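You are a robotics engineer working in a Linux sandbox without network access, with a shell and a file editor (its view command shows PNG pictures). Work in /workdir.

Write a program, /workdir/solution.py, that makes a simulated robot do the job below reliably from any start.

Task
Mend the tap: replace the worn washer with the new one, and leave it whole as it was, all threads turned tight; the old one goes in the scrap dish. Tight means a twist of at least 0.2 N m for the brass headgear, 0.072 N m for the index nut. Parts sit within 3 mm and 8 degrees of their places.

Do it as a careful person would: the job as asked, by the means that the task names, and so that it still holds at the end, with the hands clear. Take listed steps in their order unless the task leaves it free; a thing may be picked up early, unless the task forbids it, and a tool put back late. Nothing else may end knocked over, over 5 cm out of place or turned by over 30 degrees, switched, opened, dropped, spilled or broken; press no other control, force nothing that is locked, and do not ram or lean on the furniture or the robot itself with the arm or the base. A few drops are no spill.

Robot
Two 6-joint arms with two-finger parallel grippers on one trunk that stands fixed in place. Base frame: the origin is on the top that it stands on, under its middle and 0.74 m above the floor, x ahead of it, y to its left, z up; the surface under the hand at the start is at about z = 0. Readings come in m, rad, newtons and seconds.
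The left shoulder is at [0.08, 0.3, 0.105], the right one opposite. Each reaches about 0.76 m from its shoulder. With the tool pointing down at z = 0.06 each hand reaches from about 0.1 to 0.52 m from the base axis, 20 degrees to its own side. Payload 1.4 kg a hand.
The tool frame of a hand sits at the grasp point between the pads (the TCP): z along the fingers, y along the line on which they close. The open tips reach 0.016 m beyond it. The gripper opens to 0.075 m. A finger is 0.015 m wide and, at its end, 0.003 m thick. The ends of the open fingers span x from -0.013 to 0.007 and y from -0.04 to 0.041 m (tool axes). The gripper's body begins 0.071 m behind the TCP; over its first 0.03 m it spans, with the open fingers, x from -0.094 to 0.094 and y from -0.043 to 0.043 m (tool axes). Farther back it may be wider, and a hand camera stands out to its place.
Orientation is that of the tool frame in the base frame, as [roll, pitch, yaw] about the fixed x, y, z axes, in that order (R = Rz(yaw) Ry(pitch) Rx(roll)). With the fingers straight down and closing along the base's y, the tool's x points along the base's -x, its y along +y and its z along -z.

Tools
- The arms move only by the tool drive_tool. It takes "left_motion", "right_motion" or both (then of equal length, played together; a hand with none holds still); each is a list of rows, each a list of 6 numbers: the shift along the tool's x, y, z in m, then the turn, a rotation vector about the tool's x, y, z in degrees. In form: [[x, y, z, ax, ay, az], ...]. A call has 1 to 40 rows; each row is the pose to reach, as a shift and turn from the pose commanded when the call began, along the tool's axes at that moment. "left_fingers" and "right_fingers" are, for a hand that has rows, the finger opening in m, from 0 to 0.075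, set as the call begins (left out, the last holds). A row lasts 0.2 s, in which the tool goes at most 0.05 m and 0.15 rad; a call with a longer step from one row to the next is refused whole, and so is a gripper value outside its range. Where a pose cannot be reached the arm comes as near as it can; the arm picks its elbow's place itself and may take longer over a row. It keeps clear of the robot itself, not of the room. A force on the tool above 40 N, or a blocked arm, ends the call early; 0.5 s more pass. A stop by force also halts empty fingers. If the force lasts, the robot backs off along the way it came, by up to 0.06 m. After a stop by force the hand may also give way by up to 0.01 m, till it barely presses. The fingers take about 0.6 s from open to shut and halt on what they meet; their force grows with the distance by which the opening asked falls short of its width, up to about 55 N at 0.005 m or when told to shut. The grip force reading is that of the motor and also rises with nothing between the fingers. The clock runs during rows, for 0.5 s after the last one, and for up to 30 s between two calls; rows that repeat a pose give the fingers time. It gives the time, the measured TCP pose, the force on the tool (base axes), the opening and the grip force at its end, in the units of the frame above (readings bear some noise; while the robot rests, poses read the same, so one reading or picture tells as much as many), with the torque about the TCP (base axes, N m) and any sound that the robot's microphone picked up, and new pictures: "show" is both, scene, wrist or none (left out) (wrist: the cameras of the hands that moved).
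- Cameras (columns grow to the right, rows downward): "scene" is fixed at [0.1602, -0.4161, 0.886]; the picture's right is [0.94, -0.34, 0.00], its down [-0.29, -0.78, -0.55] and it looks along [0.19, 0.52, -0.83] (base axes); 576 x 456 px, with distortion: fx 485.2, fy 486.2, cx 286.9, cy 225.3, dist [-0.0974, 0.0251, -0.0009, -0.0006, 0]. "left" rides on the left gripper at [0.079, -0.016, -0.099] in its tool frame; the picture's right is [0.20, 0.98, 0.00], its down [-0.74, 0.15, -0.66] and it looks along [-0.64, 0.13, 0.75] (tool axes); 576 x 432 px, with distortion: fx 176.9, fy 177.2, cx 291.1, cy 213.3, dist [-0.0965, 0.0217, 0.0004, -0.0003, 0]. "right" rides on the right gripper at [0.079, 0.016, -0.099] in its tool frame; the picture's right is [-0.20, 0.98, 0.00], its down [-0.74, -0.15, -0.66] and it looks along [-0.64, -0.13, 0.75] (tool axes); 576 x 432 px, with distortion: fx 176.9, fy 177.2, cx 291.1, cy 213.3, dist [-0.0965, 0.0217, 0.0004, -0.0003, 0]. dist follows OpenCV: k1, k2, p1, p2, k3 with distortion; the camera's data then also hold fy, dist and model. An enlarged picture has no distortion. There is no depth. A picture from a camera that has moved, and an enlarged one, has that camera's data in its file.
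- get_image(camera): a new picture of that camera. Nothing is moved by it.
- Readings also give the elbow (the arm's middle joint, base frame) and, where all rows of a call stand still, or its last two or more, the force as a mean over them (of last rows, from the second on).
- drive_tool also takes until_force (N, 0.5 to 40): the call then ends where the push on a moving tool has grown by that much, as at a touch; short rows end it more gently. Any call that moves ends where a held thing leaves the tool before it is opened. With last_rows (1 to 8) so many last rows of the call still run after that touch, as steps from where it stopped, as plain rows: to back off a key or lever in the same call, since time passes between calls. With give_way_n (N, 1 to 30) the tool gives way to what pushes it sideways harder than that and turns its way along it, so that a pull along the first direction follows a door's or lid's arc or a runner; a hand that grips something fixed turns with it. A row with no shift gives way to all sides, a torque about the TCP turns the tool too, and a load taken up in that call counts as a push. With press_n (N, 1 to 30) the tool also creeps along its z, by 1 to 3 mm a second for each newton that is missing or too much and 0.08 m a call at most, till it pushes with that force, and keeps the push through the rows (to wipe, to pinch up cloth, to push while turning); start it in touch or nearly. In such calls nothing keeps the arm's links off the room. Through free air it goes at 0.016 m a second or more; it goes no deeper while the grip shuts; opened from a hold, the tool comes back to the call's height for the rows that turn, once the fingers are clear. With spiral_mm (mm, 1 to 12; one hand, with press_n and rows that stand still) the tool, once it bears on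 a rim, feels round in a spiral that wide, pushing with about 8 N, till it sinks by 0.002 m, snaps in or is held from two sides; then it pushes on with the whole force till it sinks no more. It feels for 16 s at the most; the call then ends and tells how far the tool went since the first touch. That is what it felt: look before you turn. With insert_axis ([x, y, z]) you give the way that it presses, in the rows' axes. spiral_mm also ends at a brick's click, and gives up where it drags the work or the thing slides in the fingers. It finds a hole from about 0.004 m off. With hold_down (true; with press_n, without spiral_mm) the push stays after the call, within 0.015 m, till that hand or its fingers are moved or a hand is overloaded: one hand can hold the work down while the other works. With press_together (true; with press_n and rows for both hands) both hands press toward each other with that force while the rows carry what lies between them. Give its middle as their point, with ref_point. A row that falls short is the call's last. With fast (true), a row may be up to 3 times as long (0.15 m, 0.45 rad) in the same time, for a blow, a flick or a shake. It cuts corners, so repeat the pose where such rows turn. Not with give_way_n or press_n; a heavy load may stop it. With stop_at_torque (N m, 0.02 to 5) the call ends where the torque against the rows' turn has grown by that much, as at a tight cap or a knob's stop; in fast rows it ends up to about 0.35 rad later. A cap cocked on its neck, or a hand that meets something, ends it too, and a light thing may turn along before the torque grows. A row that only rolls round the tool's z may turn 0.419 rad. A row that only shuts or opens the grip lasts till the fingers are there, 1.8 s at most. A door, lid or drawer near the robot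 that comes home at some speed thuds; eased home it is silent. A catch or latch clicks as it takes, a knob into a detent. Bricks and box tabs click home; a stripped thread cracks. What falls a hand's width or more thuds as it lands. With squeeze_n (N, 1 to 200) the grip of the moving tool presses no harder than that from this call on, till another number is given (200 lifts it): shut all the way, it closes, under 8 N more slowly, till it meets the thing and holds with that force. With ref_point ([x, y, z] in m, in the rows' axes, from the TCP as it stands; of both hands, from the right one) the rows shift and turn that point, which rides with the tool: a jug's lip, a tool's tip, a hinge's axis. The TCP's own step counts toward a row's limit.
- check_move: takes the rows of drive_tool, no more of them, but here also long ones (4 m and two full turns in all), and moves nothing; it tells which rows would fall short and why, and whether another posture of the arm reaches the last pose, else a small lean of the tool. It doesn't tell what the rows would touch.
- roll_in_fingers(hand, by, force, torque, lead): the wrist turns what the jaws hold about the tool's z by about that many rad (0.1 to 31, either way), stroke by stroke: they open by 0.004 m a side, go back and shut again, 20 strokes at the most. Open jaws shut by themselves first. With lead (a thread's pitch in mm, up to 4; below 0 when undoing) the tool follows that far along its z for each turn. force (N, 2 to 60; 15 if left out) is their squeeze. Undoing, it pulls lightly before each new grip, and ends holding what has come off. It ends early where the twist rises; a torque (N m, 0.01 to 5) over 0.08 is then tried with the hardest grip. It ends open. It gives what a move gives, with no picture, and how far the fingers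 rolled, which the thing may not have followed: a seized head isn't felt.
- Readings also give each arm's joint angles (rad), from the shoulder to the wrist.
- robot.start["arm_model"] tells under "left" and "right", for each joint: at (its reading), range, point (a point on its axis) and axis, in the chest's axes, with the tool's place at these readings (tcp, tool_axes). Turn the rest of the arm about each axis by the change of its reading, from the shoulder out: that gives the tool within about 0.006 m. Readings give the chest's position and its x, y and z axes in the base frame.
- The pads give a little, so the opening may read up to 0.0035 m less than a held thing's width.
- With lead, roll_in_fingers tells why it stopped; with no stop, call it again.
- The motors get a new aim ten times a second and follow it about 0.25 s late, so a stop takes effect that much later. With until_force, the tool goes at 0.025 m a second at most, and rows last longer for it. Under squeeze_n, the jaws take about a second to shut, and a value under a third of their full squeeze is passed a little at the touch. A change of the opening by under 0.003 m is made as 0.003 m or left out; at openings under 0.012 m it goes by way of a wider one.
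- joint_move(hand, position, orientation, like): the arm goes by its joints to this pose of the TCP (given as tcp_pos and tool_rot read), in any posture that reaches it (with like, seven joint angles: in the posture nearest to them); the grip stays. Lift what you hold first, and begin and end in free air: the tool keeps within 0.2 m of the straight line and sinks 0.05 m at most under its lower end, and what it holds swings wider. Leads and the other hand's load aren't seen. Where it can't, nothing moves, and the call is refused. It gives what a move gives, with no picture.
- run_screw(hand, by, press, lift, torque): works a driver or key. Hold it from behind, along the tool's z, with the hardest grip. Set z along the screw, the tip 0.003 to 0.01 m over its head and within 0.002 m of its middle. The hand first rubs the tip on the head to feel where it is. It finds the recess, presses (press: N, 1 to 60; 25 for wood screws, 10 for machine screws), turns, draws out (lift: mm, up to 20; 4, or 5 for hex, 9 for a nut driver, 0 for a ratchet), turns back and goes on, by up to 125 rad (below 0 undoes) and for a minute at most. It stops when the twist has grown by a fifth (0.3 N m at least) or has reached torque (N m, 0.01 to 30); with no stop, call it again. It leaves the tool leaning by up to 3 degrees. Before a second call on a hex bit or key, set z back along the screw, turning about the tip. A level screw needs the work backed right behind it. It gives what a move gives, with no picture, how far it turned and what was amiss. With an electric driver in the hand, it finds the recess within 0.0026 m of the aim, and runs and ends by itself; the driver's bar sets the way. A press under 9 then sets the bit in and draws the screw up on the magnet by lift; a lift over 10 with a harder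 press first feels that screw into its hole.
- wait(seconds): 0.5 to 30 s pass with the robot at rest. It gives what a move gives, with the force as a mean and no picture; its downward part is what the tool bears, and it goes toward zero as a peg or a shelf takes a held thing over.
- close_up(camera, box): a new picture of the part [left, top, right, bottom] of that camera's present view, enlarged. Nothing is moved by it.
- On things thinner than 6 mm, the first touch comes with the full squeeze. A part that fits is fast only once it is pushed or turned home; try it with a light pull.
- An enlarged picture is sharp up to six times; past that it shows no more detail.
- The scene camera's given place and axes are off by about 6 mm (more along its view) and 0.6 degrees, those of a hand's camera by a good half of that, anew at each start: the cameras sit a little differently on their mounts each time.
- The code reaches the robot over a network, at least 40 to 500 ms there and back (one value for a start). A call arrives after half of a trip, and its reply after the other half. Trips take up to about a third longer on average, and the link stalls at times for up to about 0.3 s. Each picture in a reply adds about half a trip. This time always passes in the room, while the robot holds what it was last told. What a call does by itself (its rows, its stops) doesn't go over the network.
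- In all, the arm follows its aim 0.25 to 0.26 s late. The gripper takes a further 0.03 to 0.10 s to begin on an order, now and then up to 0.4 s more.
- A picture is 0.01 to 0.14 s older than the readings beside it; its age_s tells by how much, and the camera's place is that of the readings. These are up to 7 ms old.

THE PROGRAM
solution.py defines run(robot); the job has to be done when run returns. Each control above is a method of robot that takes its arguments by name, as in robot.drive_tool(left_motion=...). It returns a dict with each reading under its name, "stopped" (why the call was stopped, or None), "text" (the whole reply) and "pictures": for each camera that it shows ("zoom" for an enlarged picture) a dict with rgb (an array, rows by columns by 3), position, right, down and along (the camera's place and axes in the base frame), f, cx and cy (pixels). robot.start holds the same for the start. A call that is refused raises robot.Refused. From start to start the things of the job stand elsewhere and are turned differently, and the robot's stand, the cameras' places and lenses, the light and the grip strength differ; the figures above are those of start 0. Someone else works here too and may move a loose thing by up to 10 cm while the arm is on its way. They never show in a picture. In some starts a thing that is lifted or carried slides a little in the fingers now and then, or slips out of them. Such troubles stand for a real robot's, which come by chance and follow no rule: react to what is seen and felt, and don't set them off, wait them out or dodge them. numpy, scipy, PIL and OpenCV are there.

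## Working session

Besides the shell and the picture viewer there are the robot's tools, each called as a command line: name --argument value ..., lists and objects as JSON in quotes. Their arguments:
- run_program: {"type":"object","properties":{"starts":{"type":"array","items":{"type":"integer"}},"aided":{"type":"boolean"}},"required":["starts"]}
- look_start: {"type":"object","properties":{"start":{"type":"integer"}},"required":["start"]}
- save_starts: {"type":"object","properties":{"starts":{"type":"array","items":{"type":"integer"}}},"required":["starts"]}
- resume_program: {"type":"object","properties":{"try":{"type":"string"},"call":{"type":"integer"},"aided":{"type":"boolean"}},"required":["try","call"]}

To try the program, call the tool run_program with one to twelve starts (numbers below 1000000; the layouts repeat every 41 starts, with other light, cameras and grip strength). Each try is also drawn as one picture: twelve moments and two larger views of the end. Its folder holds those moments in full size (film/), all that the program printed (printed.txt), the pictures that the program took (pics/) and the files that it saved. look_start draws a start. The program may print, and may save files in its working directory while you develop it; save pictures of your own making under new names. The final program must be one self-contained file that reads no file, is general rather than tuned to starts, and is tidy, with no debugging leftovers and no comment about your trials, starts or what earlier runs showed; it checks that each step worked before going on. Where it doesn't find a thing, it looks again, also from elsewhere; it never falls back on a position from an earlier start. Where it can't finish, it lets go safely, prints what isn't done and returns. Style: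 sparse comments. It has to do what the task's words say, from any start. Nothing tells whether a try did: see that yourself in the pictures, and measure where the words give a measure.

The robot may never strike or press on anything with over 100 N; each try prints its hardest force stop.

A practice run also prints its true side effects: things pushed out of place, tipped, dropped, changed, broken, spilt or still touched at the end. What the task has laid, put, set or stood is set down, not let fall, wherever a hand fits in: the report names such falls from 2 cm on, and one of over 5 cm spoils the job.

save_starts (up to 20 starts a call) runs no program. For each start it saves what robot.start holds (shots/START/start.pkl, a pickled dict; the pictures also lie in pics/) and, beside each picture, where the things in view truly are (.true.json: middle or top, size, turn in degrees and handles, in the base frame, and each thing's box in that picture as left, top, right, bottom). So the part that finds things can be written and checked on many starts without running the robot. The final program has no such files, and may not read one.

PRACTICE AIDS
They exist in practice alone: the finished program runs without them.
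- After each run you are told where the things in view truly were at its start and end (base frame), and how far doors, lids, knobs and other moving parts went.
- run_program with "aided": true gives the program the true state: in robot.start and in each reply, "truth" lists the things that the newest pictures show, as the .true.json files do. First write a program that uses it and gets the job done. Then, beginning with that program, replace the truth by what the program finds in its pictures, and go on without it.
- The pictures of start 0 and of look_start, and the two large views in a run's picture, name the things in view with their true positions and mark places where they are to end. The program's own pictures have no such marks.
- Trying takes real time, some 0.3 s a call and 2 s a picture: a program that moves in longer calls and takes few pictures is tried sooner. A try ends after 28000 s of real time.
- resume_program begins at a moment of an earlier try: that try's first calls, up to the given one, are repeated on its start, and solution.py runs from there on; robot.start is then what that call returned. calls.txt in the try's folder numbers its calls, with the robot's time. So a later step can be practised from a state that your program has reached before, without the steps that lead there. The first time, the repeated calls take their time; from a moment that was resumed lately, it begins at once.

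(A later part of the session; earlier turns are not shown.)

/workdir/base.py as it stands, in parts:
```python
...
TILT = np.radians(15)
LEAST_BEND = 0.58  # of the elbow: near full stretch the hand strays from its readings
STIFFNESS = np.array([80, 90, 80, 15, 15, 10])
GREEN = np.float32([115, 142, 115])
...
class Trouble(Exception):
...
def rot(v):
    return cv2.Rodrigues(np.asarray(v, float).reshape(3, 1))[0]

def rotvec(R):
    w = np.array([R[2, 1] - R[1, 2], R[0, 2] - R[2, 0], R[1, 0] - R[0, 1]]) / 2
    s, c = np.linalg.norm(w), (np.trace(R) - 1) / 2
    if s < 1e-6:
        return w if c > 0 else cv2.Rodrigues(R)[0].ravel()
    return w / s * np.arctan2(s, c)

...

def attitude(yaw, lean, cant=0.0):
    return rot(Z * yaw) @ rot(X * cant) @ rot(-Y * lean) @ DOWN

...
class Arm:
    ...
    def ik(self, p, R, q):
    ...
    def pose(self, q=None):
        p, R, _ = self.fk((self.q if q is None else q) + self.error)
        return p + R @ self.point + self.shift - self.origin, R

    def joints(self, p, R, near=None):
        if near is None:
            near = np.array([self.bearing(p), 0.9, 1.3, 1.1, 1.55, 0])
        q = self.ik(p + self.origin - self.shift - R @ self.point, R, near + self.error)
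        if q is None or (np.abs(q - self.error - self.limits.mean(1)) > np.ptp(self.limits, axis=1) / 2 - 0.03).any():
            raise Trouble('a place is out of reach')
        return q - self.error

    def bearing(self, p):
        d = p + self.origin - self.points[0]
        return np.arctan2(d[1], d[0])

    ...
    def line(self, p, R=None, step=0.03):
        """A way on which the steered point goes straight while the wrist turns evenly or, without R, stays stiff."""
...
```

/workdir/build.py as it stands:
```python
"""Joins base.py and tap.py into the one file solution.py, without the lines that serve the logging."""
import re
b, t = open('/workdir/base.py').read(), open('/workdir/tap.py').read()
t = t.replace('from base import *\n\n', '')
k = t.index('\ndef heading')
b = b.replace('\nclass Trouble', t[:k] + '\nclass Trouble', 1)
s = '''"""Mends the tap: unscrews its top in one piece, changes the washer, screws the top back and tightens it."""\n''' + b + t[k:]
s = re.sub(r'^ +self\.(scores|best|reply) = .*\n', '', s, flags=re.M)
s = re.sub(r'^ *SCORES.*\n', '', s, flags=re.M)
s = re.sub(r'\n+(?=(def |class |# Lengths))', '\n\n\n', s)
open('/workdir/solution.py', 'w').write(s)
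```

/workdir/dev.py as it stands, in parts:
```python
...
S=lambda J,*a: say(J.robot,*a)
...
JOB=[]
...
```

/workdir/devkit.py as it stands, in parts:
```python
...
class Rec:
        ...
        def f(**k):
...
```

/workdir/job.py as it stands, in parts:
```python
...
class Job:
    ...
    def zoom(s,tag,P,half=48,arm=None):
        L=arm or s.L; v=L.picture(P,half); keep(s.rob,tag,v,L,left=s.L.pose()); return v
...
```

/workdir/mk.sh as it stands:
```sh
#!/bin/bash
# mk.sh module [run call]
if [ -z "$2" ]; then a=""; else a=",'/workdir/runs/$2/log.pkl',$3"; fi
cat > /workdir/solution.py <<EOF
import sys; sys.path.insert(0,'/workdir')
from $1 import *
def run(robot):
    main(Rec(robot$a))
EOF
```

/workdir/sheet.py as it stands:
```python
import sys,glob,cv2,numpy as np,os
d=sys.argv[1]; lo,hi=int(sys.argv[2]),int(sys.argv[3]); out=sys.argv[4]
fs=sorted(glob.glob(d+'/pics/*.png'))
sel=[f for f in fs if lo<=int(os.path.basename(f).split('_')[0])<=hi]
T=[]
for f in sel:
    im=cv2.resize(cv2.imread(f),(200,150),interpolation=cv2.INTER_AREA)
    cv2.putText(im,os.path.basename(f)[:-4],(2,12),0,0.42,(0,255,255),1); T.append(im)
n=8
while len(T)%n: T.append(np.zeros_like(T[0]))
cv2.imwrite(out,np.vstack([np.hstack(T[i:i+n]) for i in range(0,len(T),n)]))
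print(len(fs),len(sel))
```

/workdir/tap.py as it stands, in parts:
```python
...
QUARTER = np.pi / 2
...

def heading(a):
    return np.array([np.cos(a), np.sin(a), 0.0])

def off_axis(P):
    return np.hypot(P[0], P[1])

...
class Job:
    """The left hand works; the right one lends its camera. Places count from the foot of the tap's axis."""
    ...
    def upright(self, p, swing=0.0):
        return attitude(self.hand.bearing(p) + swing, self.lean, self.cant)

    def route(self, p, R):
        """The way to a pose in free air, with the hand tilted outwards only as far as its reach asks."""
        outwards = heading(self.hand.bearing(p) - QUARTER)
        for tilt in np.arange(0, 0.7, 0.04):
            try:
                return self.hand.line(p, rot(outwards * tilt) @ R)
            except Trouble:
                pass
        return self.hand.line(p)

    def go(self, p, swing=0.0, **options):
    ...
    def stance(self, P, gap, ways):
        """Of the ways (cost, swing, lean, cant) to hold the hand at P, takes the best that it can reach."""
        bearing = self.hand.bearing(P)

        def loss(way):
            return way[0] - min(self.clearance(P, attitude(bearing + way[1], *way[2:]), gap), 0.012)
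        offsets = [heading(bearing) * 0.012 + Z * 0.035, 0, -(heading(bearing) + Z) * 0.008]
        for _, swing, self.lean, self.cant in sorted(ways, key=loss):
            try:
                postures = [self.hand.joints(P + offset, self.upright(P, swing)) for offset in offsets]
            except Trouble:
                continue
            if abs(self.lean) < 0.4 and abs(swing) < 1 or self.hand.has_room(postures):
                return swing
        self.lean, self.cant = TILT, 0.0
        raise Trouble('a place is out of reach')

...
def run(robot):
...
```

```bash
cd /workdir && for d in runs/059*; do echo -n "$d "; awk '{printf "%s", ($4=="drive_tool")?".":($4=="get_image")?"G":($4=="close_up")?"z":($4=="check_move")?"c":"J"}' $d/calls.txt | sed 's/\.\.\.\.*/~/g'; echo; done; tail -22 runs/059_start411/calls.txt | cut -c1-150; ls runs/059_start411/pics | grep png; python sheet.py runs/059_start411 60 999 views/out.png
```

```text
runs/059_start411 J.J..G..z.z~G..G.G~z~G~
runs/059_start413 J.J..G..z.z~G..G.G~z.z.G~z..G~z..G.G.G~Gz~Gz.G..Gz~G.G..Gz.G~z~z..Gzz.G..Gz~Gz.G~z..z~zz.G~zz~z~z~z~z..G~Gz~
runs/059_start415 J.J..G..z.z~G..G.G~z..z.G~z..G~z..G.G.G~Gz~Gz.Gz.G..Gz~G.G..Gz.G~z~z..Gzz.G..Gz~Gz.G~z..z~zz.G~zz~z~z~z~z..G~Gz~
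runs/059_start417 J.J~GGG.G..z.z~G..G.G~z..z.G~z..G~z..G.G.G~Gz~Gz.Gz.G..Gz~G.G..Gz.G~z~z..Gzz.G..Gz~Gz.G~z..z~zz.G~zz~z~z~z~z..G~Gz~
runs/059_start419 J.J..G..z.z.z~G..G.G~z.z.G~z..G~z..G.G.G~Gz~Gz.G..Gz~G.G..Gz.G~z~z..Gzz.G..Gz~Gz.G~z..z~zz.G~zz~z~z~z~z..G~J..Gz~
runs/059_start421 J.J..G..z.z.z~G..G.G~z..z.G~z..G~z..G.G.G~Gz~Gz.G..Gz~G.G..Gz.G~z~z..Gzz.G..Gz~Gz.G~z..z~zz.G~zz~z~z~z~z..G~Gz~
runs/059_start423 J.J~GGG.G..z.z.z.z~G..G.G~z.z.G~z..G~z..G.G.G~Gz~Gz.Gz.G..Gz~G.G..Gz.G~z~z~z..Gzz.G..Gz~Gz.G~z~z..z~zz.G~zz~z~z~z~z..G~Gz~
runs/059_start425 J.J..G..z.z~G..G.G~z..z.G~z..G~z..G.G.G~Gz~Gz.Gz.G..Gz~G.G..Gz.G~z~z..Gzz.G..Gz~Gz.G.z..z~zz.G~zz~z~z~z~z..G~Gz~
runs/059_start427 J.J..G..z.z~G..G.G~z.z.G~z..G~z..G.G.G~Gz~Gz.Gzc.G..Gz~G.G..Gz.G~z~z..Gzz.G..Gz~Gz.G~z..z~zz.G~zz~z~z~z~z..G~Gz~
runs/059_start429 J.J..G..z.z~G..G.G~z.z.G~z..G~z..G.G.G~Gz~Gz.Gz.G..Gz~G.G..Gz.G~z..z~z.G..z~z..Gzz.G..Gz~Gz.G~z~z..z~zz.G~zz~z~z~z~z..G~Gz~
runs/059_start430 J.J..G..z.z~G..G.G~z~z.G~z..G~z..G.G.G~Gz~Gz.G..Gz~G.G..Gz.G~z.z~z..z~z..Gzz.G..Gz~Gz.G~z..z~zz.G~zz~z~z~z~z..G~Gz~
runs/059_start496 J.J..G..z.z~G..G.G~z.z.G~z..G~z..G.G.G~Gz~Gz.Gz.G..Gz~G.G..Gz.G~z~z~z..Gzz.G..Gz~Gz.G~z..z~z..z~zz.G~zz~z~z~z~z..G~Gz~
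75 184.6 s drive_tool
76 186.2 s drive_tool
77 189.3 s drive_tool
78 190.7 s drive_tool
79 192.9 s drive_tool
80 193.0 s close_up
81 194.5 s drive_tool
82 195.7 s drive_tool
83 197.3 s drive_tool
84 199.4 s drive_tool
85 199.5 s get_image
86 202.5 s drive_tool
87 203.7 s drive_tool
88 204.9 s drive_tool
89 206.1 s drive_tool
90 207.3 s drive_tool
91 209.6 s drive_tool
92 211.2 s drive_tool
93 212.6 s drive_tool
94 214.8 s drive_tool
95 218.6 s drive_tool
96 223.0 s drive_tool
000_left.png
000_right.png
000_scene.png
007_left.png
011_zoom.png
013_zoom.png
019_right.png
023_left.png
025_left.png
106_zoom.png
112_left.png
11 2
```

View /workdir/views/out.png

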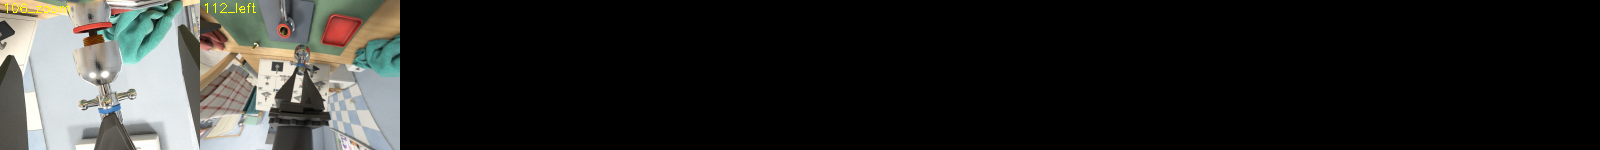

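```bash
cd /workdir && cat > dev13.py <<'EOF'
import dev, base, traceback
from dev import *
_joints=Arm.joints
def joints(a,p,R,near=None):
    try: return _joints(a,p,R,near)
    except Trouble:
        st=[f.name for f in traceback.extract_stack()[-6:-1]]
        if 'route' not in st and 'stance' not in st:
            n=np.array([a.bearing(p),0.9,1.3,1.1,1.55,0]) if near is None else near
            q=a.ik(p+a.origin-a.shift-R@a.point,R,n+a.error)
            S(JOB[-1],'OUT OF REACH',st,p*1000,'lean',np.degrees(JOB[-1].lean),'q',None if q is None else np.round((q-a.error)*100),'now',np.round(a.q*100),'limits',np.round(a.limits.T*100))
        raise
Arm.joints=joints
def over(J): raise Trouble('the test is over')
Job.remove_washer=over
EOF
./mk.sh dev13
```

```text
(no output)
```

run_program --starts '[411]' --aided true

```text
start 411: the program ran to its end; ended at 233 s after 105 calls; force stops 0; side effects: none; picture: runs/060_start411/film.png
truly, at the start (base frame, m): new washer middle [0.463, 0.051, 0.029], turned 140.0 degrees; brass headgear middle [0.375, 0.2, 0.1], turned -90.0 degrees; chrome shroud middle [0.375, 0.2, 0.086], turned -90.0 degrees; cross handle middle [0.375, 0.2, 0.121], turned -90.0 degrees; marker ring middle [0.375, 0.2, 0.129], turned -90.0 degrees; index nut middle [0.375, 0.2, 0.139], turned -90.0 degrees; tap scrap top [0.375, 0.375, 0.013], turned -90.0 degrees; red shorts middle [0.412, -0.195, 0.033], its own corners (two of the hem, then the upper outer ends) [[0.363, -0.184, 0.001], [0.369, -0.302, 0.001], [0.478, -0.314, 0.004], [0.504, -0.166, 0.003]], the middle of its top edge [0.433, -0.271, 0.001], 18% lying open; scrap dish middle [0.375, 0.375, 0.02], turned -90.0 degrees; spare tap body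 middle [0.358, 0.2, 0.039], turned -90.0 degrees; tap mending board middle [0.345, 0.2, 0.005], turned -90.0 degrees; tap leaflet middle [0.656, 0.23, 0.133], turned -89.0 degrees; teal t-shirt middle [0.419, 0.625, 0.035], its own corners (two of the hem, then the upper outer ends) [[0.338, 0.63, 0.002], [0.414, 0.648, 0.001], [0.435, 0.527, 0.001], [0.358, 0.698, 0.003]], the middle of its top edge [0.511, 0.572, 0.002], 17% lying open; tea towel middle [0.722, -0.161, 0.191], its own corners [[0.856, -0.15, 0.088], [0.611, -0.15, 0.066], [0.593, -0.172, 0.082], [0.833, -0.166, 0.065]], 10% lying open
truly, at the end (base frame, m): new washer middle [0.463, 0.051, 0.029], turned 140.0 degrees; fibre seal middle [0.375, 0.2, 0.069], turned -90.0 degrees; brass headgear middle [0.417, 0.254, 0.064], turned -12.0 degrees; chrome shroud middle [0.417, 0.254, 0.051], turned -12.0 degrees; cross handle middle [0.417, 0.254, 0.085], turned -11.0 degrees; marker ring middle [0.417, 0.254, 0.093], turned -11.0 degrees; index nut middle [0.417, 0.254, 0.103], turned -10.0 degrees; worn washer middle [0.375, 0.2, 0.065], turned -90.0 degrees; tap scrap top [0.375, 0.375, 0.013], turned -90.0 degrees; spare tap body middle [0.358, 0.2, 0.039], turned -90.0 degrees; tap mending board middle [0.345, 0.2, 0.005], turned -90.0 degrees; scrap dish middle [0.375, 0.375, 0.02], turned -90.0 degrees; tap leaflet middle [0.656, 0.23, 0.133], turned -89.0 degrees; red shorts middle [0.412, -0.195, 0.033], its own corners (two of the hem, then the upper outer ends) [[0.363, -0.184, 0.001], [0.369, -0.302, 0.001], [0.478, -0.314, 0.004], [0.504, -0.166, 0.003]], the middle of its top edge [0.433, -0.271, 0.001], 18% lying open; teal t-shirt middle [0.419, 0.625, 0.035], its own corners (two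 of the hem, then the upper outer ends) [[0.338, 0.63, 0.002], [0.414, 0.648, 0.001], [0.435, 0.527, 0.001], [0.358, 0.698, 0.003]], the middle of its top edge [0.511, 0.572, 0.002], 17% lying open
Stopped, as the test is over. Not done: put the worn washer in the scrap dish; fit the new washer; screw the top back in; tighten both threads
```

```bash
cd /workdir && cp solution_v11.py solution.py; grep -v "turn\|grip True" runs/060_start411/dev.txt | cut -c1-330; grep "turn\|grip" runs/060_start411/dev.txt | tail -6 | cut -c1-200
```

```text
6 == find_tap None t 0
13 == find_fingertips None t 21
16 == watch None t 29
18 look p [  4.8   3.7 154.4] yaw -16 tilt 14.9 side 0.3 gap 74.9 Tz 0.04
20 look p [ -0.7   1.  154.3] yaw -66 tilt 16.8 side 1.4 gap 32.0 Tz 0.01
30 reach [  0.    0.  135.8] p [ -0.4  -0.2 135.4] yaw -67 tilt 14.0 side -1.9 gap 32.0 Tz -0.01
82 gauge True p [ 1.5  0.6 75.9] yaw -17 tilt 16.7 side 0.2 gap 18.7 Tz -0.03 point [18.1 -0.  89.5] lean 14.0 headgear [ -1  -1 118] y-22 t3
84 == unscrew None t 199
85 gauge True p [-4.6  0.8 92. ] yaw -17 tilt 13.8 side -0.0 gap 18.7 Tz 0.01 point [19.  -0.  91.1] lean 14.0 headgear [ -5  -1 134] y-22 t1
87 look p [30.4 60.3 88.8] yaw -6 tilt 14.7 side 0.4 gap 18.7 Tz 0.05
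99 set down [42. 55. 23.] p [43.1 53.7 99.5] yaw -6 tilt 13.8 side 0.3 gap 39.5 Tz 0.02
99 == park_top None t 220
101 confirm top of the tap [43.2 55.5 23. ] up [  0.   0. 100.] 0.183 headgear [42 54 64] y-12 t0
101 == top_parked True t 0
105 == stand_back None t 233
105 END headgear [42 54 64] y-12 t0 | handle [42 54 85] y-11 t0 | nut [ 42  54 103] y-10 t0 | new [  88 -149   29] y140 t0 | worn [ 0  0 65] y-90 t0 | seal [ 0  0 69] y-90 t0 | dish [  0 175  20] y-90 t0
68 grip True p [  0.9   0.2 140.7] yaw -66 tilt 15.1 side 0.1 gap 19.0 Tz 0.05 59.1
69 turn p [  0.4   2.2 141. ] yaw 33 tilt 15.5 side 0.2 gap 18.7 Tz -0.06
73 grip True p [  0.5   1.1 141.5] yaw -66 tilt 15.2 side 0.2 gap 18.7 Tz 0.01 59.1
74 turn p [ -0.7   2.1 142. ] yaw 33 tilt 15.3 side 0.6 gap 18.7 Tz -0.04
78 grip True p [ -0.6   0.1 141.3] yaw -67 tilt 14.9 side -0.1 gap 18.7 Tz 0.02 59.4
79 turn p [ -0.6   0.3 140.6] yaw -17 tilt 14.5 side 0.2 gap 18.7 Tz 0.03
```

```bash
cd /workdir && cat > t38.py <<'EOF'
from devkit import *
import tap
from tap import *
class Done(Exception): pass
g=Job.gauge
def spy(J):
    g(J); h=J.hand
    print('error',np.round(np.degrees(h.error),1),'lean',np.degrees(J.lean)); print(np.round(h.limits.T,2))
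    for z in (0.076,0.089,0.095,0.098):
      for lean in (6,8,10,12,14,18):
        J.lean=np.radians(lean); p=Z*z; R=J.upright(Z)
        q=h.ik(p+h.origin-h.shift-R@h.point,R,h.q+h.error)-h.error
        print(z,lean,np.round(q,2),'OUT' if (np.abs(q-h.limits.mean(1))>np.ptp(h.limits,axis=1)/2-0.03).any() else '')
    raise Done
Job.gauge=spy
try: tap.run(Rec(None,'runs/060_start411/log.pkl',quiet=True))
except Done: pass
EOF
python t38.py; cat runs/059_start411/pics/106_zoom.json | head -c 600; python - <<'EOF'
import cv2,numpy as np,glob
a=cv2.imread('/workdir/runs/059_start411/pics/106_zoom.png'); f=sorted(glob.glob('/workdir/runs/060_start411/pics/*zoom.png')); print(f)
b=cv2.imread(f[2]); cv2.imwrite('/workdir/views/out.png',np.hstack([a,b]))
EOF
```

```text
error [-1.1 -5.6  5.6 -7.9 -1.5  3.1] lean 13.990088629741678
[[-2.6 -1.5  0.6 -1.5  0.  -2.1]
 [ 3.   2.1  3.   1.5  3.1  2.1]]
0.076 6 [ 0.3  0.5  1.1  1.6  1.6 -0.1] OUT
0.076 8 [ 0.3  0.4  1.1  1.6  1.6 -0.1] OUT
0.076 10 [ 0.3  0.4  1.2  1.5  1.6 -0.1] OUT
0.076 12 [ 0.3  0.3  1.3  1.5  1.6 -0.1] 
0.076 14 [ 0.3  0.3  1.3  1.4  1.6 -0.1] 
0.076 18 [ 0.3  0.2  1.4  1.3  1.6 -0.1] 
0.089 6 [ 0.3  0.5  1.   1.7  1.6 -0.1] OUT
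0.089 8 [ 0.3  0.5  1.1  1.6  1.6 -0.1] OUT
0.089 10 [ 0.3  0.4  1.1  1.6  1.6 -0.1] OUT
0.089 12 [ 0.3  0.3  1.2  1.5  1.6 -0.1] OUT
0.089 14 [ 0.3  0.3  1.3  1.5  1.6 -0.1] 
0.089 18 [ 0.3  0.2  1.4  1.4  1.6 -0.1] 
0.095 6 [ 0.3  0.5  0.9  1.7  1.6 -0.1] OUT
0.095 8 [ 0.3  0.5  1.   1.6  1.6 -0.1] OUT
0.095 10 [ 0.3  0.4  1.1  1.6  1.6 -0.1] OUT
0.095 12 [ 0.3  0.4  1.2  1.6  1.6 -0.1] OUT
0.095 14 [ 0.3  0.3  1.2  1.5  1.6 -0.1] 
0.095 18 [ 0.3  0.2  1.4  1.4  1.6 -0.1] 
0.098 6 [ 0.3  0.5  0.9  1.7  1.6 -0.1] OUT
0.098 8 [ 0.3  0.5  1.   1.7  1.6 -0.1] OUT
0.098 10 [ 0.3  0.4  1.1  1.6  1.6 -0.1] OUT
0.098 12 [ 0.3  0.4  1.1  1.6  1.6 -0.1] OUT
0.098 14 [ 0.3  0.3  1.2  1.5  1.6 -0.1] OUT
0.098 18 [ 0.3  0.2  1.3  1.4  1.6 -0.1] 
{"position": [0.2827, -0.0702, 0.0954], "right": [-0.9252, 0.3324, 0.1833], "down": [0.1409, -0.1477, 0.9789], "along": [0.3525, 0.9315, 0.0898], "f": 862.2, "cx": 283.3, "cy": 251.6, "age_s": 0.031}['/workdir/runs/060_start411/pics/011_zoom.png', '/workdir/runs/060_start411/pics/013_zoom.png', '/workdir/runs/060_start411/pics/109_zoom.png', '/workdir/runs/060_start411/pics/112_zoom.png', '/workdir/runs/060_start411/pics/130_zoom.png']
```

View /workdir/views/out.png

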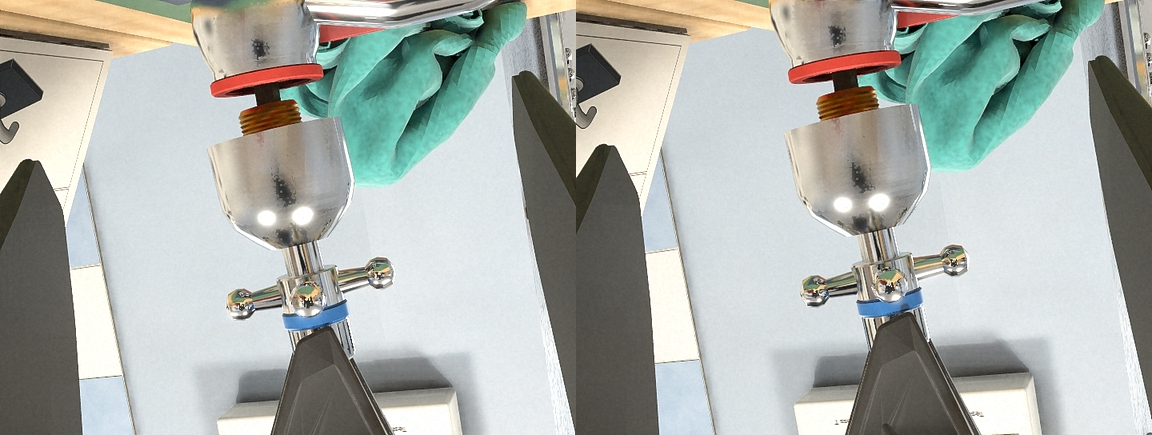

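```bash
cd /workdir && python - <<'EOF'
b=open('base.py').read(); t=open('tap.py').read()
def rep(s,a,c,n=1):
    assert s.count(a)==n,(a,s.count(a))
    return s.replace(a,c)
b=rep(b,'''    def joints(self, p, R, near=None):
        if near is None:
            near = np.array([self.bearing(p), 0.9, 1.3, 1.1, 1.55, 0])
        q = self.ik(p + self.origin - self.shift - R @ self.point, R, near + self.error)
        if q is None or (np.abs(q - self.error - self.limits.mean(1)) > np.ptp(self.limits, axis=1) / 2 - 0.03).any():
            raise Trouble('a place is out of reach')
        return q - self.error
''','''    def joints(self, p, R, near=None, give=0.14):
        """The posture for a pose, with the hand tilted outwards, by `give` at most, as far as its reach asks."""
        if near is None:
            near = np.array([self.bearing(p), 0.9, 1.3, 1.1, 1.55, 0])
        for tilt in np.arange(0, give + 0.005, 0.01):
            Q = rot(np.cross(heading(self.bearing(p)), Z) * tilt) @ R
            q = self.ik(p + self.origin - self.shift - Q @ self.point, Q, near + self.error)
            if q is not None and (np.abs(q - self.error - self.limits.mean(1)) < np.ptp(self.limits, axis=1) / 2 - 0.03).all():
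                return q - self.error
        raise Trouble('a place is out of reach')
''')
b=rep(b,'''def attitude(yaw''','''def heading(a):
    return np.array([np.cos(a), np.sin(a), 0.0])

def attitude(yaw''')
t=rep(t,'''def heading(a):
    return np.array([np.cos(a), np.sin(a), 0.0])

''','')
t=rep(t,'''        """The way to a pose in free air, with the hand tilted outwards only as far as its reach asks."""
        outwards = heading(self.hand.bearing(p) - QUARTER)
        for tilt in np.arange(0, 0.7, 0.04):
            try:
                return self.hand.line(p, rot(outwards * tilt) @ R)
            except Trouble:
                pass
        return self.hand.line(p)
''','''        """The way to a pose in free air, where the hand may tilt freely."""
        try:
            return self.hand.line(p, self.hand.pose(self.hand.joints(p, R, give=0.7))[1])
        except Trouble:
            return self.hand.line(p)
''')
t=rep(t,'''self.hand.joints(P + offset, self.upright(P, swing)) for''','''self.hand.joints(P + offset, self.upright(P, swing), give=0) for''')
open('base.py','w').write(b); open('tap.py','w').write(t)
s=open('build.py').read().replace("\\ndef heading","\\ndef off_axis"); open('build.py','w').write(s)
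import numpy as np
for a in (0.3,-1): print(np.cross([np.cos(a),np.sin(a),0],[0,0,1]), np.cos(a-np.pi/2),np.sin(a-np.pi/2))
EOF
grep -n "def off_axis" build.py; python build.py && python -c "import solution" && grep -n "\.joints(\|\.above(\|\.line(\|\.move(" tap.py base.py | cut -c1-170
```

```text
[ 0.29552021 -0.95533649  0.        ] 0.29552020666133966 -0.955336489125606
[-0.84147098 -0.54030231  0.        ] -0.8414709848078965 -0.5403023058681398
5:k = t.index('\ndef off_axis')
tap.py:276:            return self.hand.line(p, self.hand.pose(self.hand.joints(p, R, give=0.7))[1])
tap.py:278:            return self.hand.line(p)
tap.py:329:                postures = [self.hand.joints(P + offset, self.upright(P, swing), give=0) for offset in offsets]
tap.py:348:            q = self.hand.joints(Z * (z0 + (z1 - z0) * k), self.upright(Z, a0 + (a1 - a0) * k), q)
tap.py:367:            arm.move(level(arm.pose()[0], 0.22), attitude(0, 0.5))
tap.py:373:                arm.move(level(arm.points[0], 0.25) + heading(a) * 0.21, attitude(a, 0.55))
tap.py:381:            hand.move(P, attitude(hand.bearing(P), 0.45))
tap.py:410:        eye.move(-d * 0.17 + Z * 0.2, attitude(SIDE, 0.55))
tap.py:415:        eye.move(-d * 0.14 + Z * 0.097, attitude(SIDE + 0.11, 0.97))
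tap.py:422:            eye.move(-heading(SIDE) * 0.17 + Z * 0.22, attitude(SIDE, 0.55))
tap.py:423:            eye.move(level(eye.points[0] + [0.26, -0.05, 0], 0.26) - eye.origin, attitude(-0.2, 0.6))
tap.py:558:            hand.move(*hand.above(P, self.upright(P, swing), 0.018), left_fingers=gap)
tap.py:563:        if P is None or not hand.trim(hand.above(P, self.upright(P, swing), 0.018)[0], 0.0015, 0.003):
tap.py:621:        p, R = hand.above(P, self.upright(P, swing), 0.008)
tap.py:622:        hand.move(p, R, step=0.015)
tap.py:714:        hand.move(Z * 0.095, self.upright(Z), step=0.005)
tap.py:737:        self.hand.move(Z * 0.085, self.upright(Z), step=0.005)
tap.py:764:            (p, R), (p0, R0) = hand.above(level(mouth, entry), self.upright(Z), z - entry), hand.pose()
tap.py:769:                hand.move(p + Z * 0.002, R, step=0.005)
tap.py:793:        p, R = hand.above(seat, self.upright(Z), 0.005)
tap.py:794:        hand.move(p, R, step=0.004)
tap.py:812:                hand.trim(hand.above(level(mouth / 2, 0.07), self.upright(Z), 0.005)[0], 0.0006, 0.002)
base.py:397:        (p0, R0), goal = self.pose(), self.q if R is None else self.joints(p, R)
base.py:409:        return self.follow(self.line(np.array(p, float), R, step), **options)
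base.py:440:        q = self.joints(np.array(p, float), R)
```

```bash
cd /workdir && cat > dev13.py <<'EOF'
import dev, base, traceback
from dev import *
_init,_joints=Arm.__init__,Arm.joints
def init(a,robot,side):
    _init(a,robot,side)
    if side=='left': a.limits[3,1]-=np.radians(5)
def joints(a,p,R,near=None,**k):
    q=_joints(a,p,R,near,**k)
    tilt=np.degrees(np.linalg.norm(rotvec(a.pose(q)[1]@R.T)))
    if not k and tilt>0.3: S(JOB[-1],'GIVE',[f.name for f in traceback.extract_stack()[-4:-1]],round(tilt,1))
    return q
Arm.__init__,Arm.joints=init,joints
EOF
./mk.sh dev13
```

```text
(no output)
```

run_program --starts '[411]' --aided true

```text
start 411: the program ran to its end; ended at 879 s after 526 calls; force stops 0; side effects: none; picture: runs/061_start411/film.png
truly, at the start (base frame, m): new washer middle [0.463, 0.051, 0.029], turned 140.0 degrees; brass headgear middle [0.375, 0.2, 0.1], turned -90.0 degrees; chrome shroud middle [0.375, 0.2, 0.086], turned -90.0 degrees; cross handle middle [0.375, 0.2, 0.121], turned -90.0 degrees; marker ring middle [0.375, 0.2, 0.129], turned -90.0 degrees; index nut middle [0.375, 0.2, 0.139], turned -90.0 degrees; tap scrap top [0.375, 0.375, 0.013], turned -90.0 degrees; red shorts middle [0.412, -0.195, 0.033], its own corners (two of the hem, then the upper outer ends) [[0.363, -0.184, 0.001], [0.369, -0.302, 0.001], [0.478, -0.314, 0.004], [0.504, -0.166, 0.003]], the middle of its top edge [0.433, -0.271, 0.001], 18% lying open; scrap dish middle [0.375, 0.375, 0.02], turned -90.0 degrees; spare tap body middle [0.358, 0.2, 0.039], turned -90.0 degrees; tap mending board middle [0.345, 0.2, 0.005], turned -90.0 degrees; tap leaflet middle [0.656, 0.23, 0.133], turned -89.0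 degrees; teal t-shirt middle [0.419, 0.625, 0.035], its own corners (two of the hem, then the upper outer ends) [[0.338, 0.63, 0.002], [0.414, 0.648, 0.001], [0.435, 0.527, 0.001], [0.358, 0.698, 0.003]], the middle of its top edge [0.511, 0.572, 0.002], 17% lying open; tea towel middle [0.722, -0.161, 0.191], its own corners [[0.856, -0.15, 0.088], [0.611, -0.15, 0.066], [0.593, -0.172, 0.082], [0.833, -0.166, 0.065]], 10% lying open
truly, at the end (base frame, m): brass headgear middle [0.374, 0.2, 0.1], turned -64.0 degrees; chrome shroud middle [0.375, 0.2, 0.086], turned -53.0 degrees; cross handle middle [0.374, 0.199, 0.121], turned -91.0 degrees; marker ring middle [0.374, 0.199, 0.129], turned -91.0 degrees; index nut middle [0.374, 0.2, 0.139], turned -114.0 degrees; worn washer middle [0.372, 0.373, 0.033], turned -63.0 degrees; tap scrap top [0.375, 0.375, 0.013], turned -90.0 degrees; spare tap body middle [0.358, 0.2, 0.039], turned -90.0 degrees; tap mending board middle [0.345, 0.2, 0.005], turned -90.0 degrees; scrap dish middle [0.375, 0.375, 0.02], turned -90.0 degrees; red shorts middle [0.412, -0.195, 0.033], its own corners (two of the hem, then the upper outer ends) [[0.363, -0.184, 0.001], [0.369, -0.302, 0.001], [0.478, -0.314, 0.004], [0.504, -0.166, 0.003]], the middle of its top edge [0.433, -0.271, 0.001], 18% lying open; tap leaflet middle [0.656, 0.23, 0.133], turned -89.0 degrees
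```

```bash
cd /workdir && python build.py; f=runs/061_start411/dev.txt; grep GIVE $f | sed 's/^[0-9]* //' | awk '{k=$2 $3 $4; n[k]++; if($NF>m[k])m[k]=$NF} END{for(k in n)print k,n[k],m[k]}'; grep "gauge\|sink\|pull\|END\|grip False\|LOST\|nut " $f | cut -c1-210
```

```text
['seat_top','centre','above'] 2 1.1
['unscrew','move','line'] 1 1.7
['stroke','g','turn'] 28 2.3
['centre','move','line'] 1 0.6
['unscrew','g','turn'] 42 1.7
['g','reach','above'] 4 2.3
['screw_in','g','turn'] 25 2.3
133 gauge True p [-4.9  2.4 75.7] yaw -17 tilt 16.2 side 0.1 gap 19.0 Tz -0.02 point [19.8 -0.  88.9] lean 15.9 headgear [ -6   1 118] y-35 t1
145 gauge True p [-2.9  0.3 92.1] yaw -17 tilt 16.6 side 0.0 gap 18.7 Tz -0.01 point [20.1 -0.  89.2] lean 15.5 headgear [ -5   0 134] y-35 t2
185 gauge True [38.] p [-5.7  0.4 86.3] yaw -17 tilt 13.1 side 0.0 gap 7.0 Tz 0.02 point [-0.2 -0.  46.1] lean 7.6 worn [ -8   1 106] y-92 t4
238 gauge True [29.] p [ 7.3 -2.4 94.8] yaw -17 tilt 17.9 side -0.2 gap 6.5 Tz -0.04 point [ 6.5  0.  45.2] lean 17.1 new [  6  -3 115] y154 t0
251 gauge True [31.] p [-3.8  0.  74.4] yaw -17 tilt 16.3 side 0.0 gap 6.5 Tz 0.00 point [ 8.5  0.  45.7] lean 17.0 new [-4 -1 94] y155 t2
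264 gauge True [32.] p [ 2.8  0.5 77.2] yaw -16 tilt 17.4 side -0.1 gap 6.5 Tz 0.03 point [ 6.9  0.  46.3] lean 17.5 new [ 1  0 97] y155 t1
277 gauge True [33.] p [ 0.6 -0.2 77.9] yaw -17 tilt 17.3 side 0.0 gap 6.5 Tz 0.00 point [ 7.1  0.  45.8] lean 16.6 new [-1 -2 98] y155 t1
278 sink 0.07 True p [-1.1 -0.1 70.4] yaw -17 tilt 15.7 side 0.0 gap 6.5 Tz 0.00
279 sink 0.064 False p [-1.6 -0.5 68.4] yaw -17 tilt 15.1 side 0.1 gap 6.5 Tz -0.04
281 gauge True [32.] p [-1.5 -0.6 78.4] yaw -17 tilt 16.9 side 0.0 gap 6.5 Tz -0.03 point [ 6.9  0.  46.2] lean 16.9 new [-2 -1 99] y155 t1
286 gauge True [32.] p [ 1.3 -0.4 78.1] yaw -17 tilt 17.3 side 0.1 gap 6.5 Tz 0.00 point [ 6.5  0.  45.9] lean 16.5 new [ 0  1 98] y156 t1
287 sink 0.07 True p [-2.1  0.6 69.5] yaw -17 tilt 15.1 side 0.1 gap 6.5 Tz 0.01
288 sink 0.064 False p [-2.   1.2 69.6] yaw -17 tilt 15.0 side 0.1 gap 6.5 Tz 0.00
290 gauge True [32.] p [-2.8  1.6 77.9] yaw -17 tilt 16.4 side 0.2 gap 6.5 Tz -0.01 point [ 6.5 -0.  46. ] lean 15.7 new [-3  2 98] y156 t2
303 gauge True [33.] p [ 0.4  1.5 78.3] yaw -17 tilt 16.8 side 0.0 gap 6.5 Tz 0.03 point [ 5.7 -0.  45.5] lean 16.8 new [ 0  2 98] y156 t1
314 gauge True [34.] p [ 0.2  1.5 76.8] yaw -16 tilt 17.2 side -0.1 gap 6.5 Tz -0.01 point [ 6.5 -0.  45.6] lean 16.4 new [-1  1 97] y157 t1
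317 gauge True [33.] p [ 0.8  1.1 77.1] yaw -16 tilt 17.3 side -0.1 gap 6.5 Tz 0.02 point [ 6.6 -0.  45.7] lean 17.3 new [ 0  1 97] y157 t1
330 gauge True [33.] p [ 2.   0.6 77.1] yaw -17 tilt 18.2 side 0.0 gap 6.5 Tz -0.03 point [ 6.2 -0.  45.7] lean 16.7 new [ 1  0 97] y157 t1
334 sink 0.07 True p [ 0.5  1.3 68.2] yaw -17 tilt 16.3 side 0.1 gap 6.5 Tz -0.01
335 sink 0.064 True p [-0.4  1.6 60.3] yaw -17 tilt 14.8 side -0.1 gap 6.5 Tz 0.00
338 sink 0.0445 True p [-0.2  0.2 46.3] yaw -16 tilt 16.2 side 0.0 gap 6.5 Tz -0.01
346 top (array([39.3, 55.5, 23. ]), 66) [18. 17.] headgear [38 55 64] y-24 t0 | handle [39 55 85] y-24 t0 | nut [ 38  55 103] y-20 t0
372 gauge True p [  0.5  -4.1 103. ] yaw -16 tilt 19.2 side -0.2 gap 18.7 Tz 0.03 point [17.3 -0.  89.1] lean 14.7 headgear [ -4  -4 144] y-51 t5
385 gauge True p [-1.1  1.1 88.6] yaw -17 tilt 17.7 side 0.2 gap 18.7 Tz -0.02 point [18.6 -0.  89.2] lean 14.0 headgear [ -5   0 130] y-52 t3
396 gauge True p [ 0.7 -0.5 88.7] yaw -17 tilt 17.9 side 0.2 gap 18.7 Tz -0.03 point [17.7 -0.  89.4] lean 14.1 headgear [ -3   0 130] y-52 t4
397 sink 0.081 True p [-1.  -0.  80.7] yaw -17 tilt 16.1 side 0.2 gap 18.7 Tz -0.03
398 sink 0.076 True p [-2.   0.2 78.5] yaw -17 tilt 15.5 side 0.2 gap 18.7 Tz 0.00
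399 gauge True p [-1.5  0.  77.5] yaw -17 tilt 15.5 side 0.2 gap 18.7 Tz 0.00 point [17.5 -0.  90.5] lean 14.7 headgear [ -3   0 119] y-52 t1
404 sink 0.067 True p [-2.1  0.4 69. ] yaw -17 tilt 13.8 side 0.2 gap 18.7 Tz -0.03
405 sink 0.063 False p [-2.2  0.2 69.3] yaw -17 tilt 13.7 side 0.2 gap 18.7 Tz 0.02
407 nut 140.4 headgear [  0   0 105] y-52 t0 | handle [  0   0 126] y-52 t0 | nut [  0   0 144] y-48 t0
408 nut 140.4 headgear [  0   0 105] y-52 t0 | handle [  0   0 126] y-52 t0 | nut [  0   0 144] y-48 t0
467 nut 134.9 headgear [ -1   0 101] y135 t0 | handle [ -1   0 122] y136 t0 | nut [ -1   0 140] y139 t0
468 top (array([ 3. ,  1.2, 59. ]), 51) [18. 11.] headgear [ -1   0 101] y135 t0 | handle [ -1   0 122] y136 t0 | nut [ -1   0 140] y139 t0
472 grip False p [ -0.9  -0.5 134.8] yaw 18 tilt 14.0 side -0.2 gap 20.3 Tz 0.06 58.9
485 top (array([ 2.8,  2.5, 59. ]), 60) [21. 12.] headgear [ -1   0 101] y57 t0 | handle [ -1   0 121] y58 t0 | nut [ -1   0 139] y61 t0
491 top (array([ 2.7,  1.9, 59. ]), 80) [23. 15.] headgear [ -1   0 100] y-11 t0 | handle [  0   0 121] y-10 t0 | nut [ -1   0 139] y-7 t0
498 top (array([ 2.3,  2. , 59. ]), 30) [22. 16.] headgear [ -1   0 100] y-61 t0 | handle [  0   0 121] y-60 t0 | nut [ -1   0 139] y-74 t0
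506 top (array([ 2.2,  1. , 59. ]), 27) [22. 15.] headgear [ -1   0 100] y-62 t0 | handle [  0   0 121] y-63 t0 | nut [ -1   0 139] y-87 t0
521 pull 27 27 0.66 headgear [ -1   0 100] y-64 t0 | handle [ -1  -1 121] y-91 t0 | nut [ -1   0 139] y-114 t0
522 top (array([ 0.2, -0.2, 59. ]), 87) [24. 15.] headgear [ -1   0 100] y-64 t0 | handle [ -1  -1 121] y-91 t0 | nut [ -1   0 139] y-114 t0
526 END headgear [ -1   0 100] y-64 t0 | handle [ -1  -1 121] y-91 t0 | nut [ -1   0 139] y-114 t0 | new [-1  0 65] y158 t0 | worn [ -3 173  33] y-63 t0 | seal [-1  0 69] y-92 t0 | dish [  0 175  20] y-90 t0
```

```bash
cd /workdir && python - <<'EOF'
b=open('base.py').read()
def rep(s,a,c,n=1):
    assert s.count(a)==n,(a,s.count(a))
    return s.replace(a,c)
b=rep(b,"LEAST_BEND = 0.58  # of the elbow: near full stretch the hand strays from its readings\n","LEAST_BEND = 0.55  # of the elbow: near full stretch the hand strays from its readings\nSPARE = 0.06  # of each joint's range, for the lead that overcomes its friction\n")
b=rep(b,"np.ptp(self.limits, axis=1) / 2 - 0.03).all()","np.ptp(self.limits, axis=1) / 2 - SPARE).all()")
open('base.py','w').write(b)
EOF
./mk.sh dev13
```

```text
(no output)
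```

run_program --starts '[411]' --aided true

```text
start 411: the program ran to its end; ended at 659 s after 350 calls; force stops 0; side effects: none; picture: runs/062_start411/film.png
truly, at the start (base frame, m): new washer middle [0.463, 0.051, 0.029], turned 140.0 degrees; brass headgear middle [0.375, 0.2, 0.1], turned -90.0 degrees; chrome shroud middle [0.375, 0.2, 0.086], turned -90.0 degrees; cross handle middle [0.375, 0.2, 0.121], turned -90.0 degrees; marker ring middle [0.375, 0.2, 0.129], turned -90.0 degrees; index nut middle [0.375, 0.2, 0.139], turned -90.0 degrees; tap scrap top [0.375, 0.375, 0.013], turned -90.0 degrees; red shorts middle [0.412, -0.195, 0.033], its own corners (two of the hem, then the upper outer ends) [[0.363, -0.184, 0.001], [0.369, -0.302, 0.001], [0.478, -0.314, 0.004], [0.504, -0.166, 0.003]], the middle of its top edge [0.433, -0.271, 0.001], 18% lying open; scrap dish middle [0.375, 0.375, 0.02], turned -90.0 degrees; spare tap body middle [0.358, 0.2, 0.039], turned -90.0 degrees; tap mending board middle [0.345, 0.2, 0.005], turned -90.0 degrees; tap leaflet middle [0.656, 0.23, 0.133], turned -89.0 degrees; teal t-shirt middle [0.419, 0.625, 0.035], its own corners (two of the hem, then the upper outer ends) [[0.338, 0.63, 0.002], [0.414, 0.648, 0.001], [0.435, 0.527, 0.001], [0.358, 0.698, 0.003]], the middle of its top edge [0.511, 0.572, 0.002], 17% lying open; tea towel middle [0.722, -0.161, 0.191], its own corners [[0.856, -0.15, 0.088], [0.611, -0.15, 0.066], [0.593, -0.172, 0.082], [0.833, -0.166, 0.065]], 10% lying open
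truly, at the end (base frame, m): brass headgear middle [0.375, 0.2, 0.1], turned -65.0 degrees; chrome shroud middle [0.374, 0.2, 0.086], turned -74.0 degrees; cross handle middle [0.374, 0.2, 0.121], turned -91.0 degrees; marker ring middle [0.374, 0.2, 0.129], turned -92.0 degrees; index nut middle [0.375, 0.2, 0.139], turned -111.0 degrees; worn washer middle [0.373, 0.375, 0.033], turned -62.0 degrees; tap scrap top [0.375, 0.375, 0.013], turned -90.0 degrees; spare tap body middle [0.358, 0.2, 0.039], turned -90.0 degrees; tap mending board middle [0.345, 0.2, 0.005], turned -90.0 degrees; scrap dish middle [0.375, 0.375, 0.02], turned -90.0 degrees; red shorts middle [0.412, -0.195, 0.033], its own corners (two of the hem, then the upper outer ends) [[0.363, -0.184, 0.001], [0.369, -0.302, 0.001], [0.478, -0.314, 0.004], [0.504, -0.166, 0.003]], the middle of its top edge [0.433, -0.271, 0.001], 18% lying open; tap leaflet middle [0.656, 0.23, 0.133], turned -89.0 degrees
```

```bash
cd /workdir && python build.py; f=runs/062_start411/dev.txt; grep GIVE $f | sed 's/^[0-9]* //' | awk '{k=$2 $3 $4; n[k]++; if($NF>m[k])m[k]=$NF} END{for(k in n)print k,n[k],m[k]}'; grep "sink\|pull\|END\|grip False\|LOST\|nut 1\|== " $f | cut -c1-150
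```

```text
['seat_top','centre','above'] 4 0.6
['unscrew','move','line'] 1 3.4
['stroke','g','turn'] 52 3.4
['centre','move','line'] 1 0.6
['run_home','g','turn'] 5 0.6
['unscrew','g','turn'] 95 2.9
['g','reach','above'] 4 3.4
['screw_in','g','turn'] 49 3.4
6 == find_tap None t 0
13 == find_fingertips None t 21
16 == watch None t 29
91 == unscrew None t 209
102 == park_top None t 224
104 == top_parked True t 0
117 == draw_worn None t 0
131 == scrap_worn None t 268
134 == worn_scrapped True t 0
137 == stand_back None t 282
140 == stand_back None t 0
143 == stand_back None t 0
157 == fetch None t 312
163 == watch None t 326
176 sink 0.07 True p [ 0.1 -0.4 67.5] yaw -17 tilt 16.3 side 0.2 gap 7.0 Tz 0.02
177 sink 0.064 True p [-0.7 -0.3 62.2] yaw -17 tilt 15.3 side 0.2 gap 7.0 Tz 0.00
179 sink 0.0445 True p [ 0.9  0.3 45.7] yaw -16 tilt 17.6 side -0.1 gap 7.0 Tz 0.00
180 == seat_washer None t 351
182 == washer_seated True t 0
202 == fetch None t 381
225 sink 0.081 False p [ 0.1 -0.9 84.1] yaw -17 tilt 17.6 side 0.1 gap 18.7 Tz -0.02
237 sink 0.081 True p [-0.1 -0.2 82.1] yaw -17 tilt 17.1 side 0.1 gap 18.7 Tz 0.03
238 sink 0.076 True p [-0.5 -0.1 76.7] yaw -17 tilt 16.0 side 0.1 gap 18.7 Tz 0.01
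243 sink 0.067 True p [-0.2  0.4 66.1] yaw -17 tilt 14.2 side 0.2 gap 18.7 Tz -0.01
244 sink 0.063 True p [-1.9  1.3 65.1] yaw -17 tilt 13.6 side 0.3 gap 18.7 Tz 0.02
245 == seat_top None t 436
246 nut 140.6 headgear [  0   0 105] y-52 t0 | handle [  0   0 126] y-51 t0 | nut [  0   0 144] y-46 t0
246 == top_seated True t 0
247 nut 140.6 headgear [  0   0 105] y-52 t0 | handle [  0   0 126] y-51 t0 | nut [  0   0 144] y-46 t0
301 nut 135.0 headgear [  0   0 101] y143 t0 | handle [ -1   0 122] y144 t0 | nut [  0   0 140] y147 t0
301 == screw_in True t 0
331 == run_home 0.47123889803846897 t 0
345 pull 27 27 0.75 headgear [  0   0 100] y-65 t0 | handle [ -1   0 121] y-91 t0 | nut [  0   0 139] y-111 t0
346 == tighten None t 0
350 == stand_back None t 659
350 END headgear [  0   0 100] y-65 t0 | handle [ -1   0 121] y-91 t0 | nut [  0   0 139] y-111 t0 | new [-1  0 65] y144 t0 | worn [ -2 175  33] y-62 
```

```bash
cd /workdir && python build.py && cp solution.py solution_v12.py && cp base.py base_v12.py && cp tap.py tap_v12.py && python -c "import solution" && diff solution_v11.py solution_v12.py | grep -c '^[<>]'
```

```text
39
```

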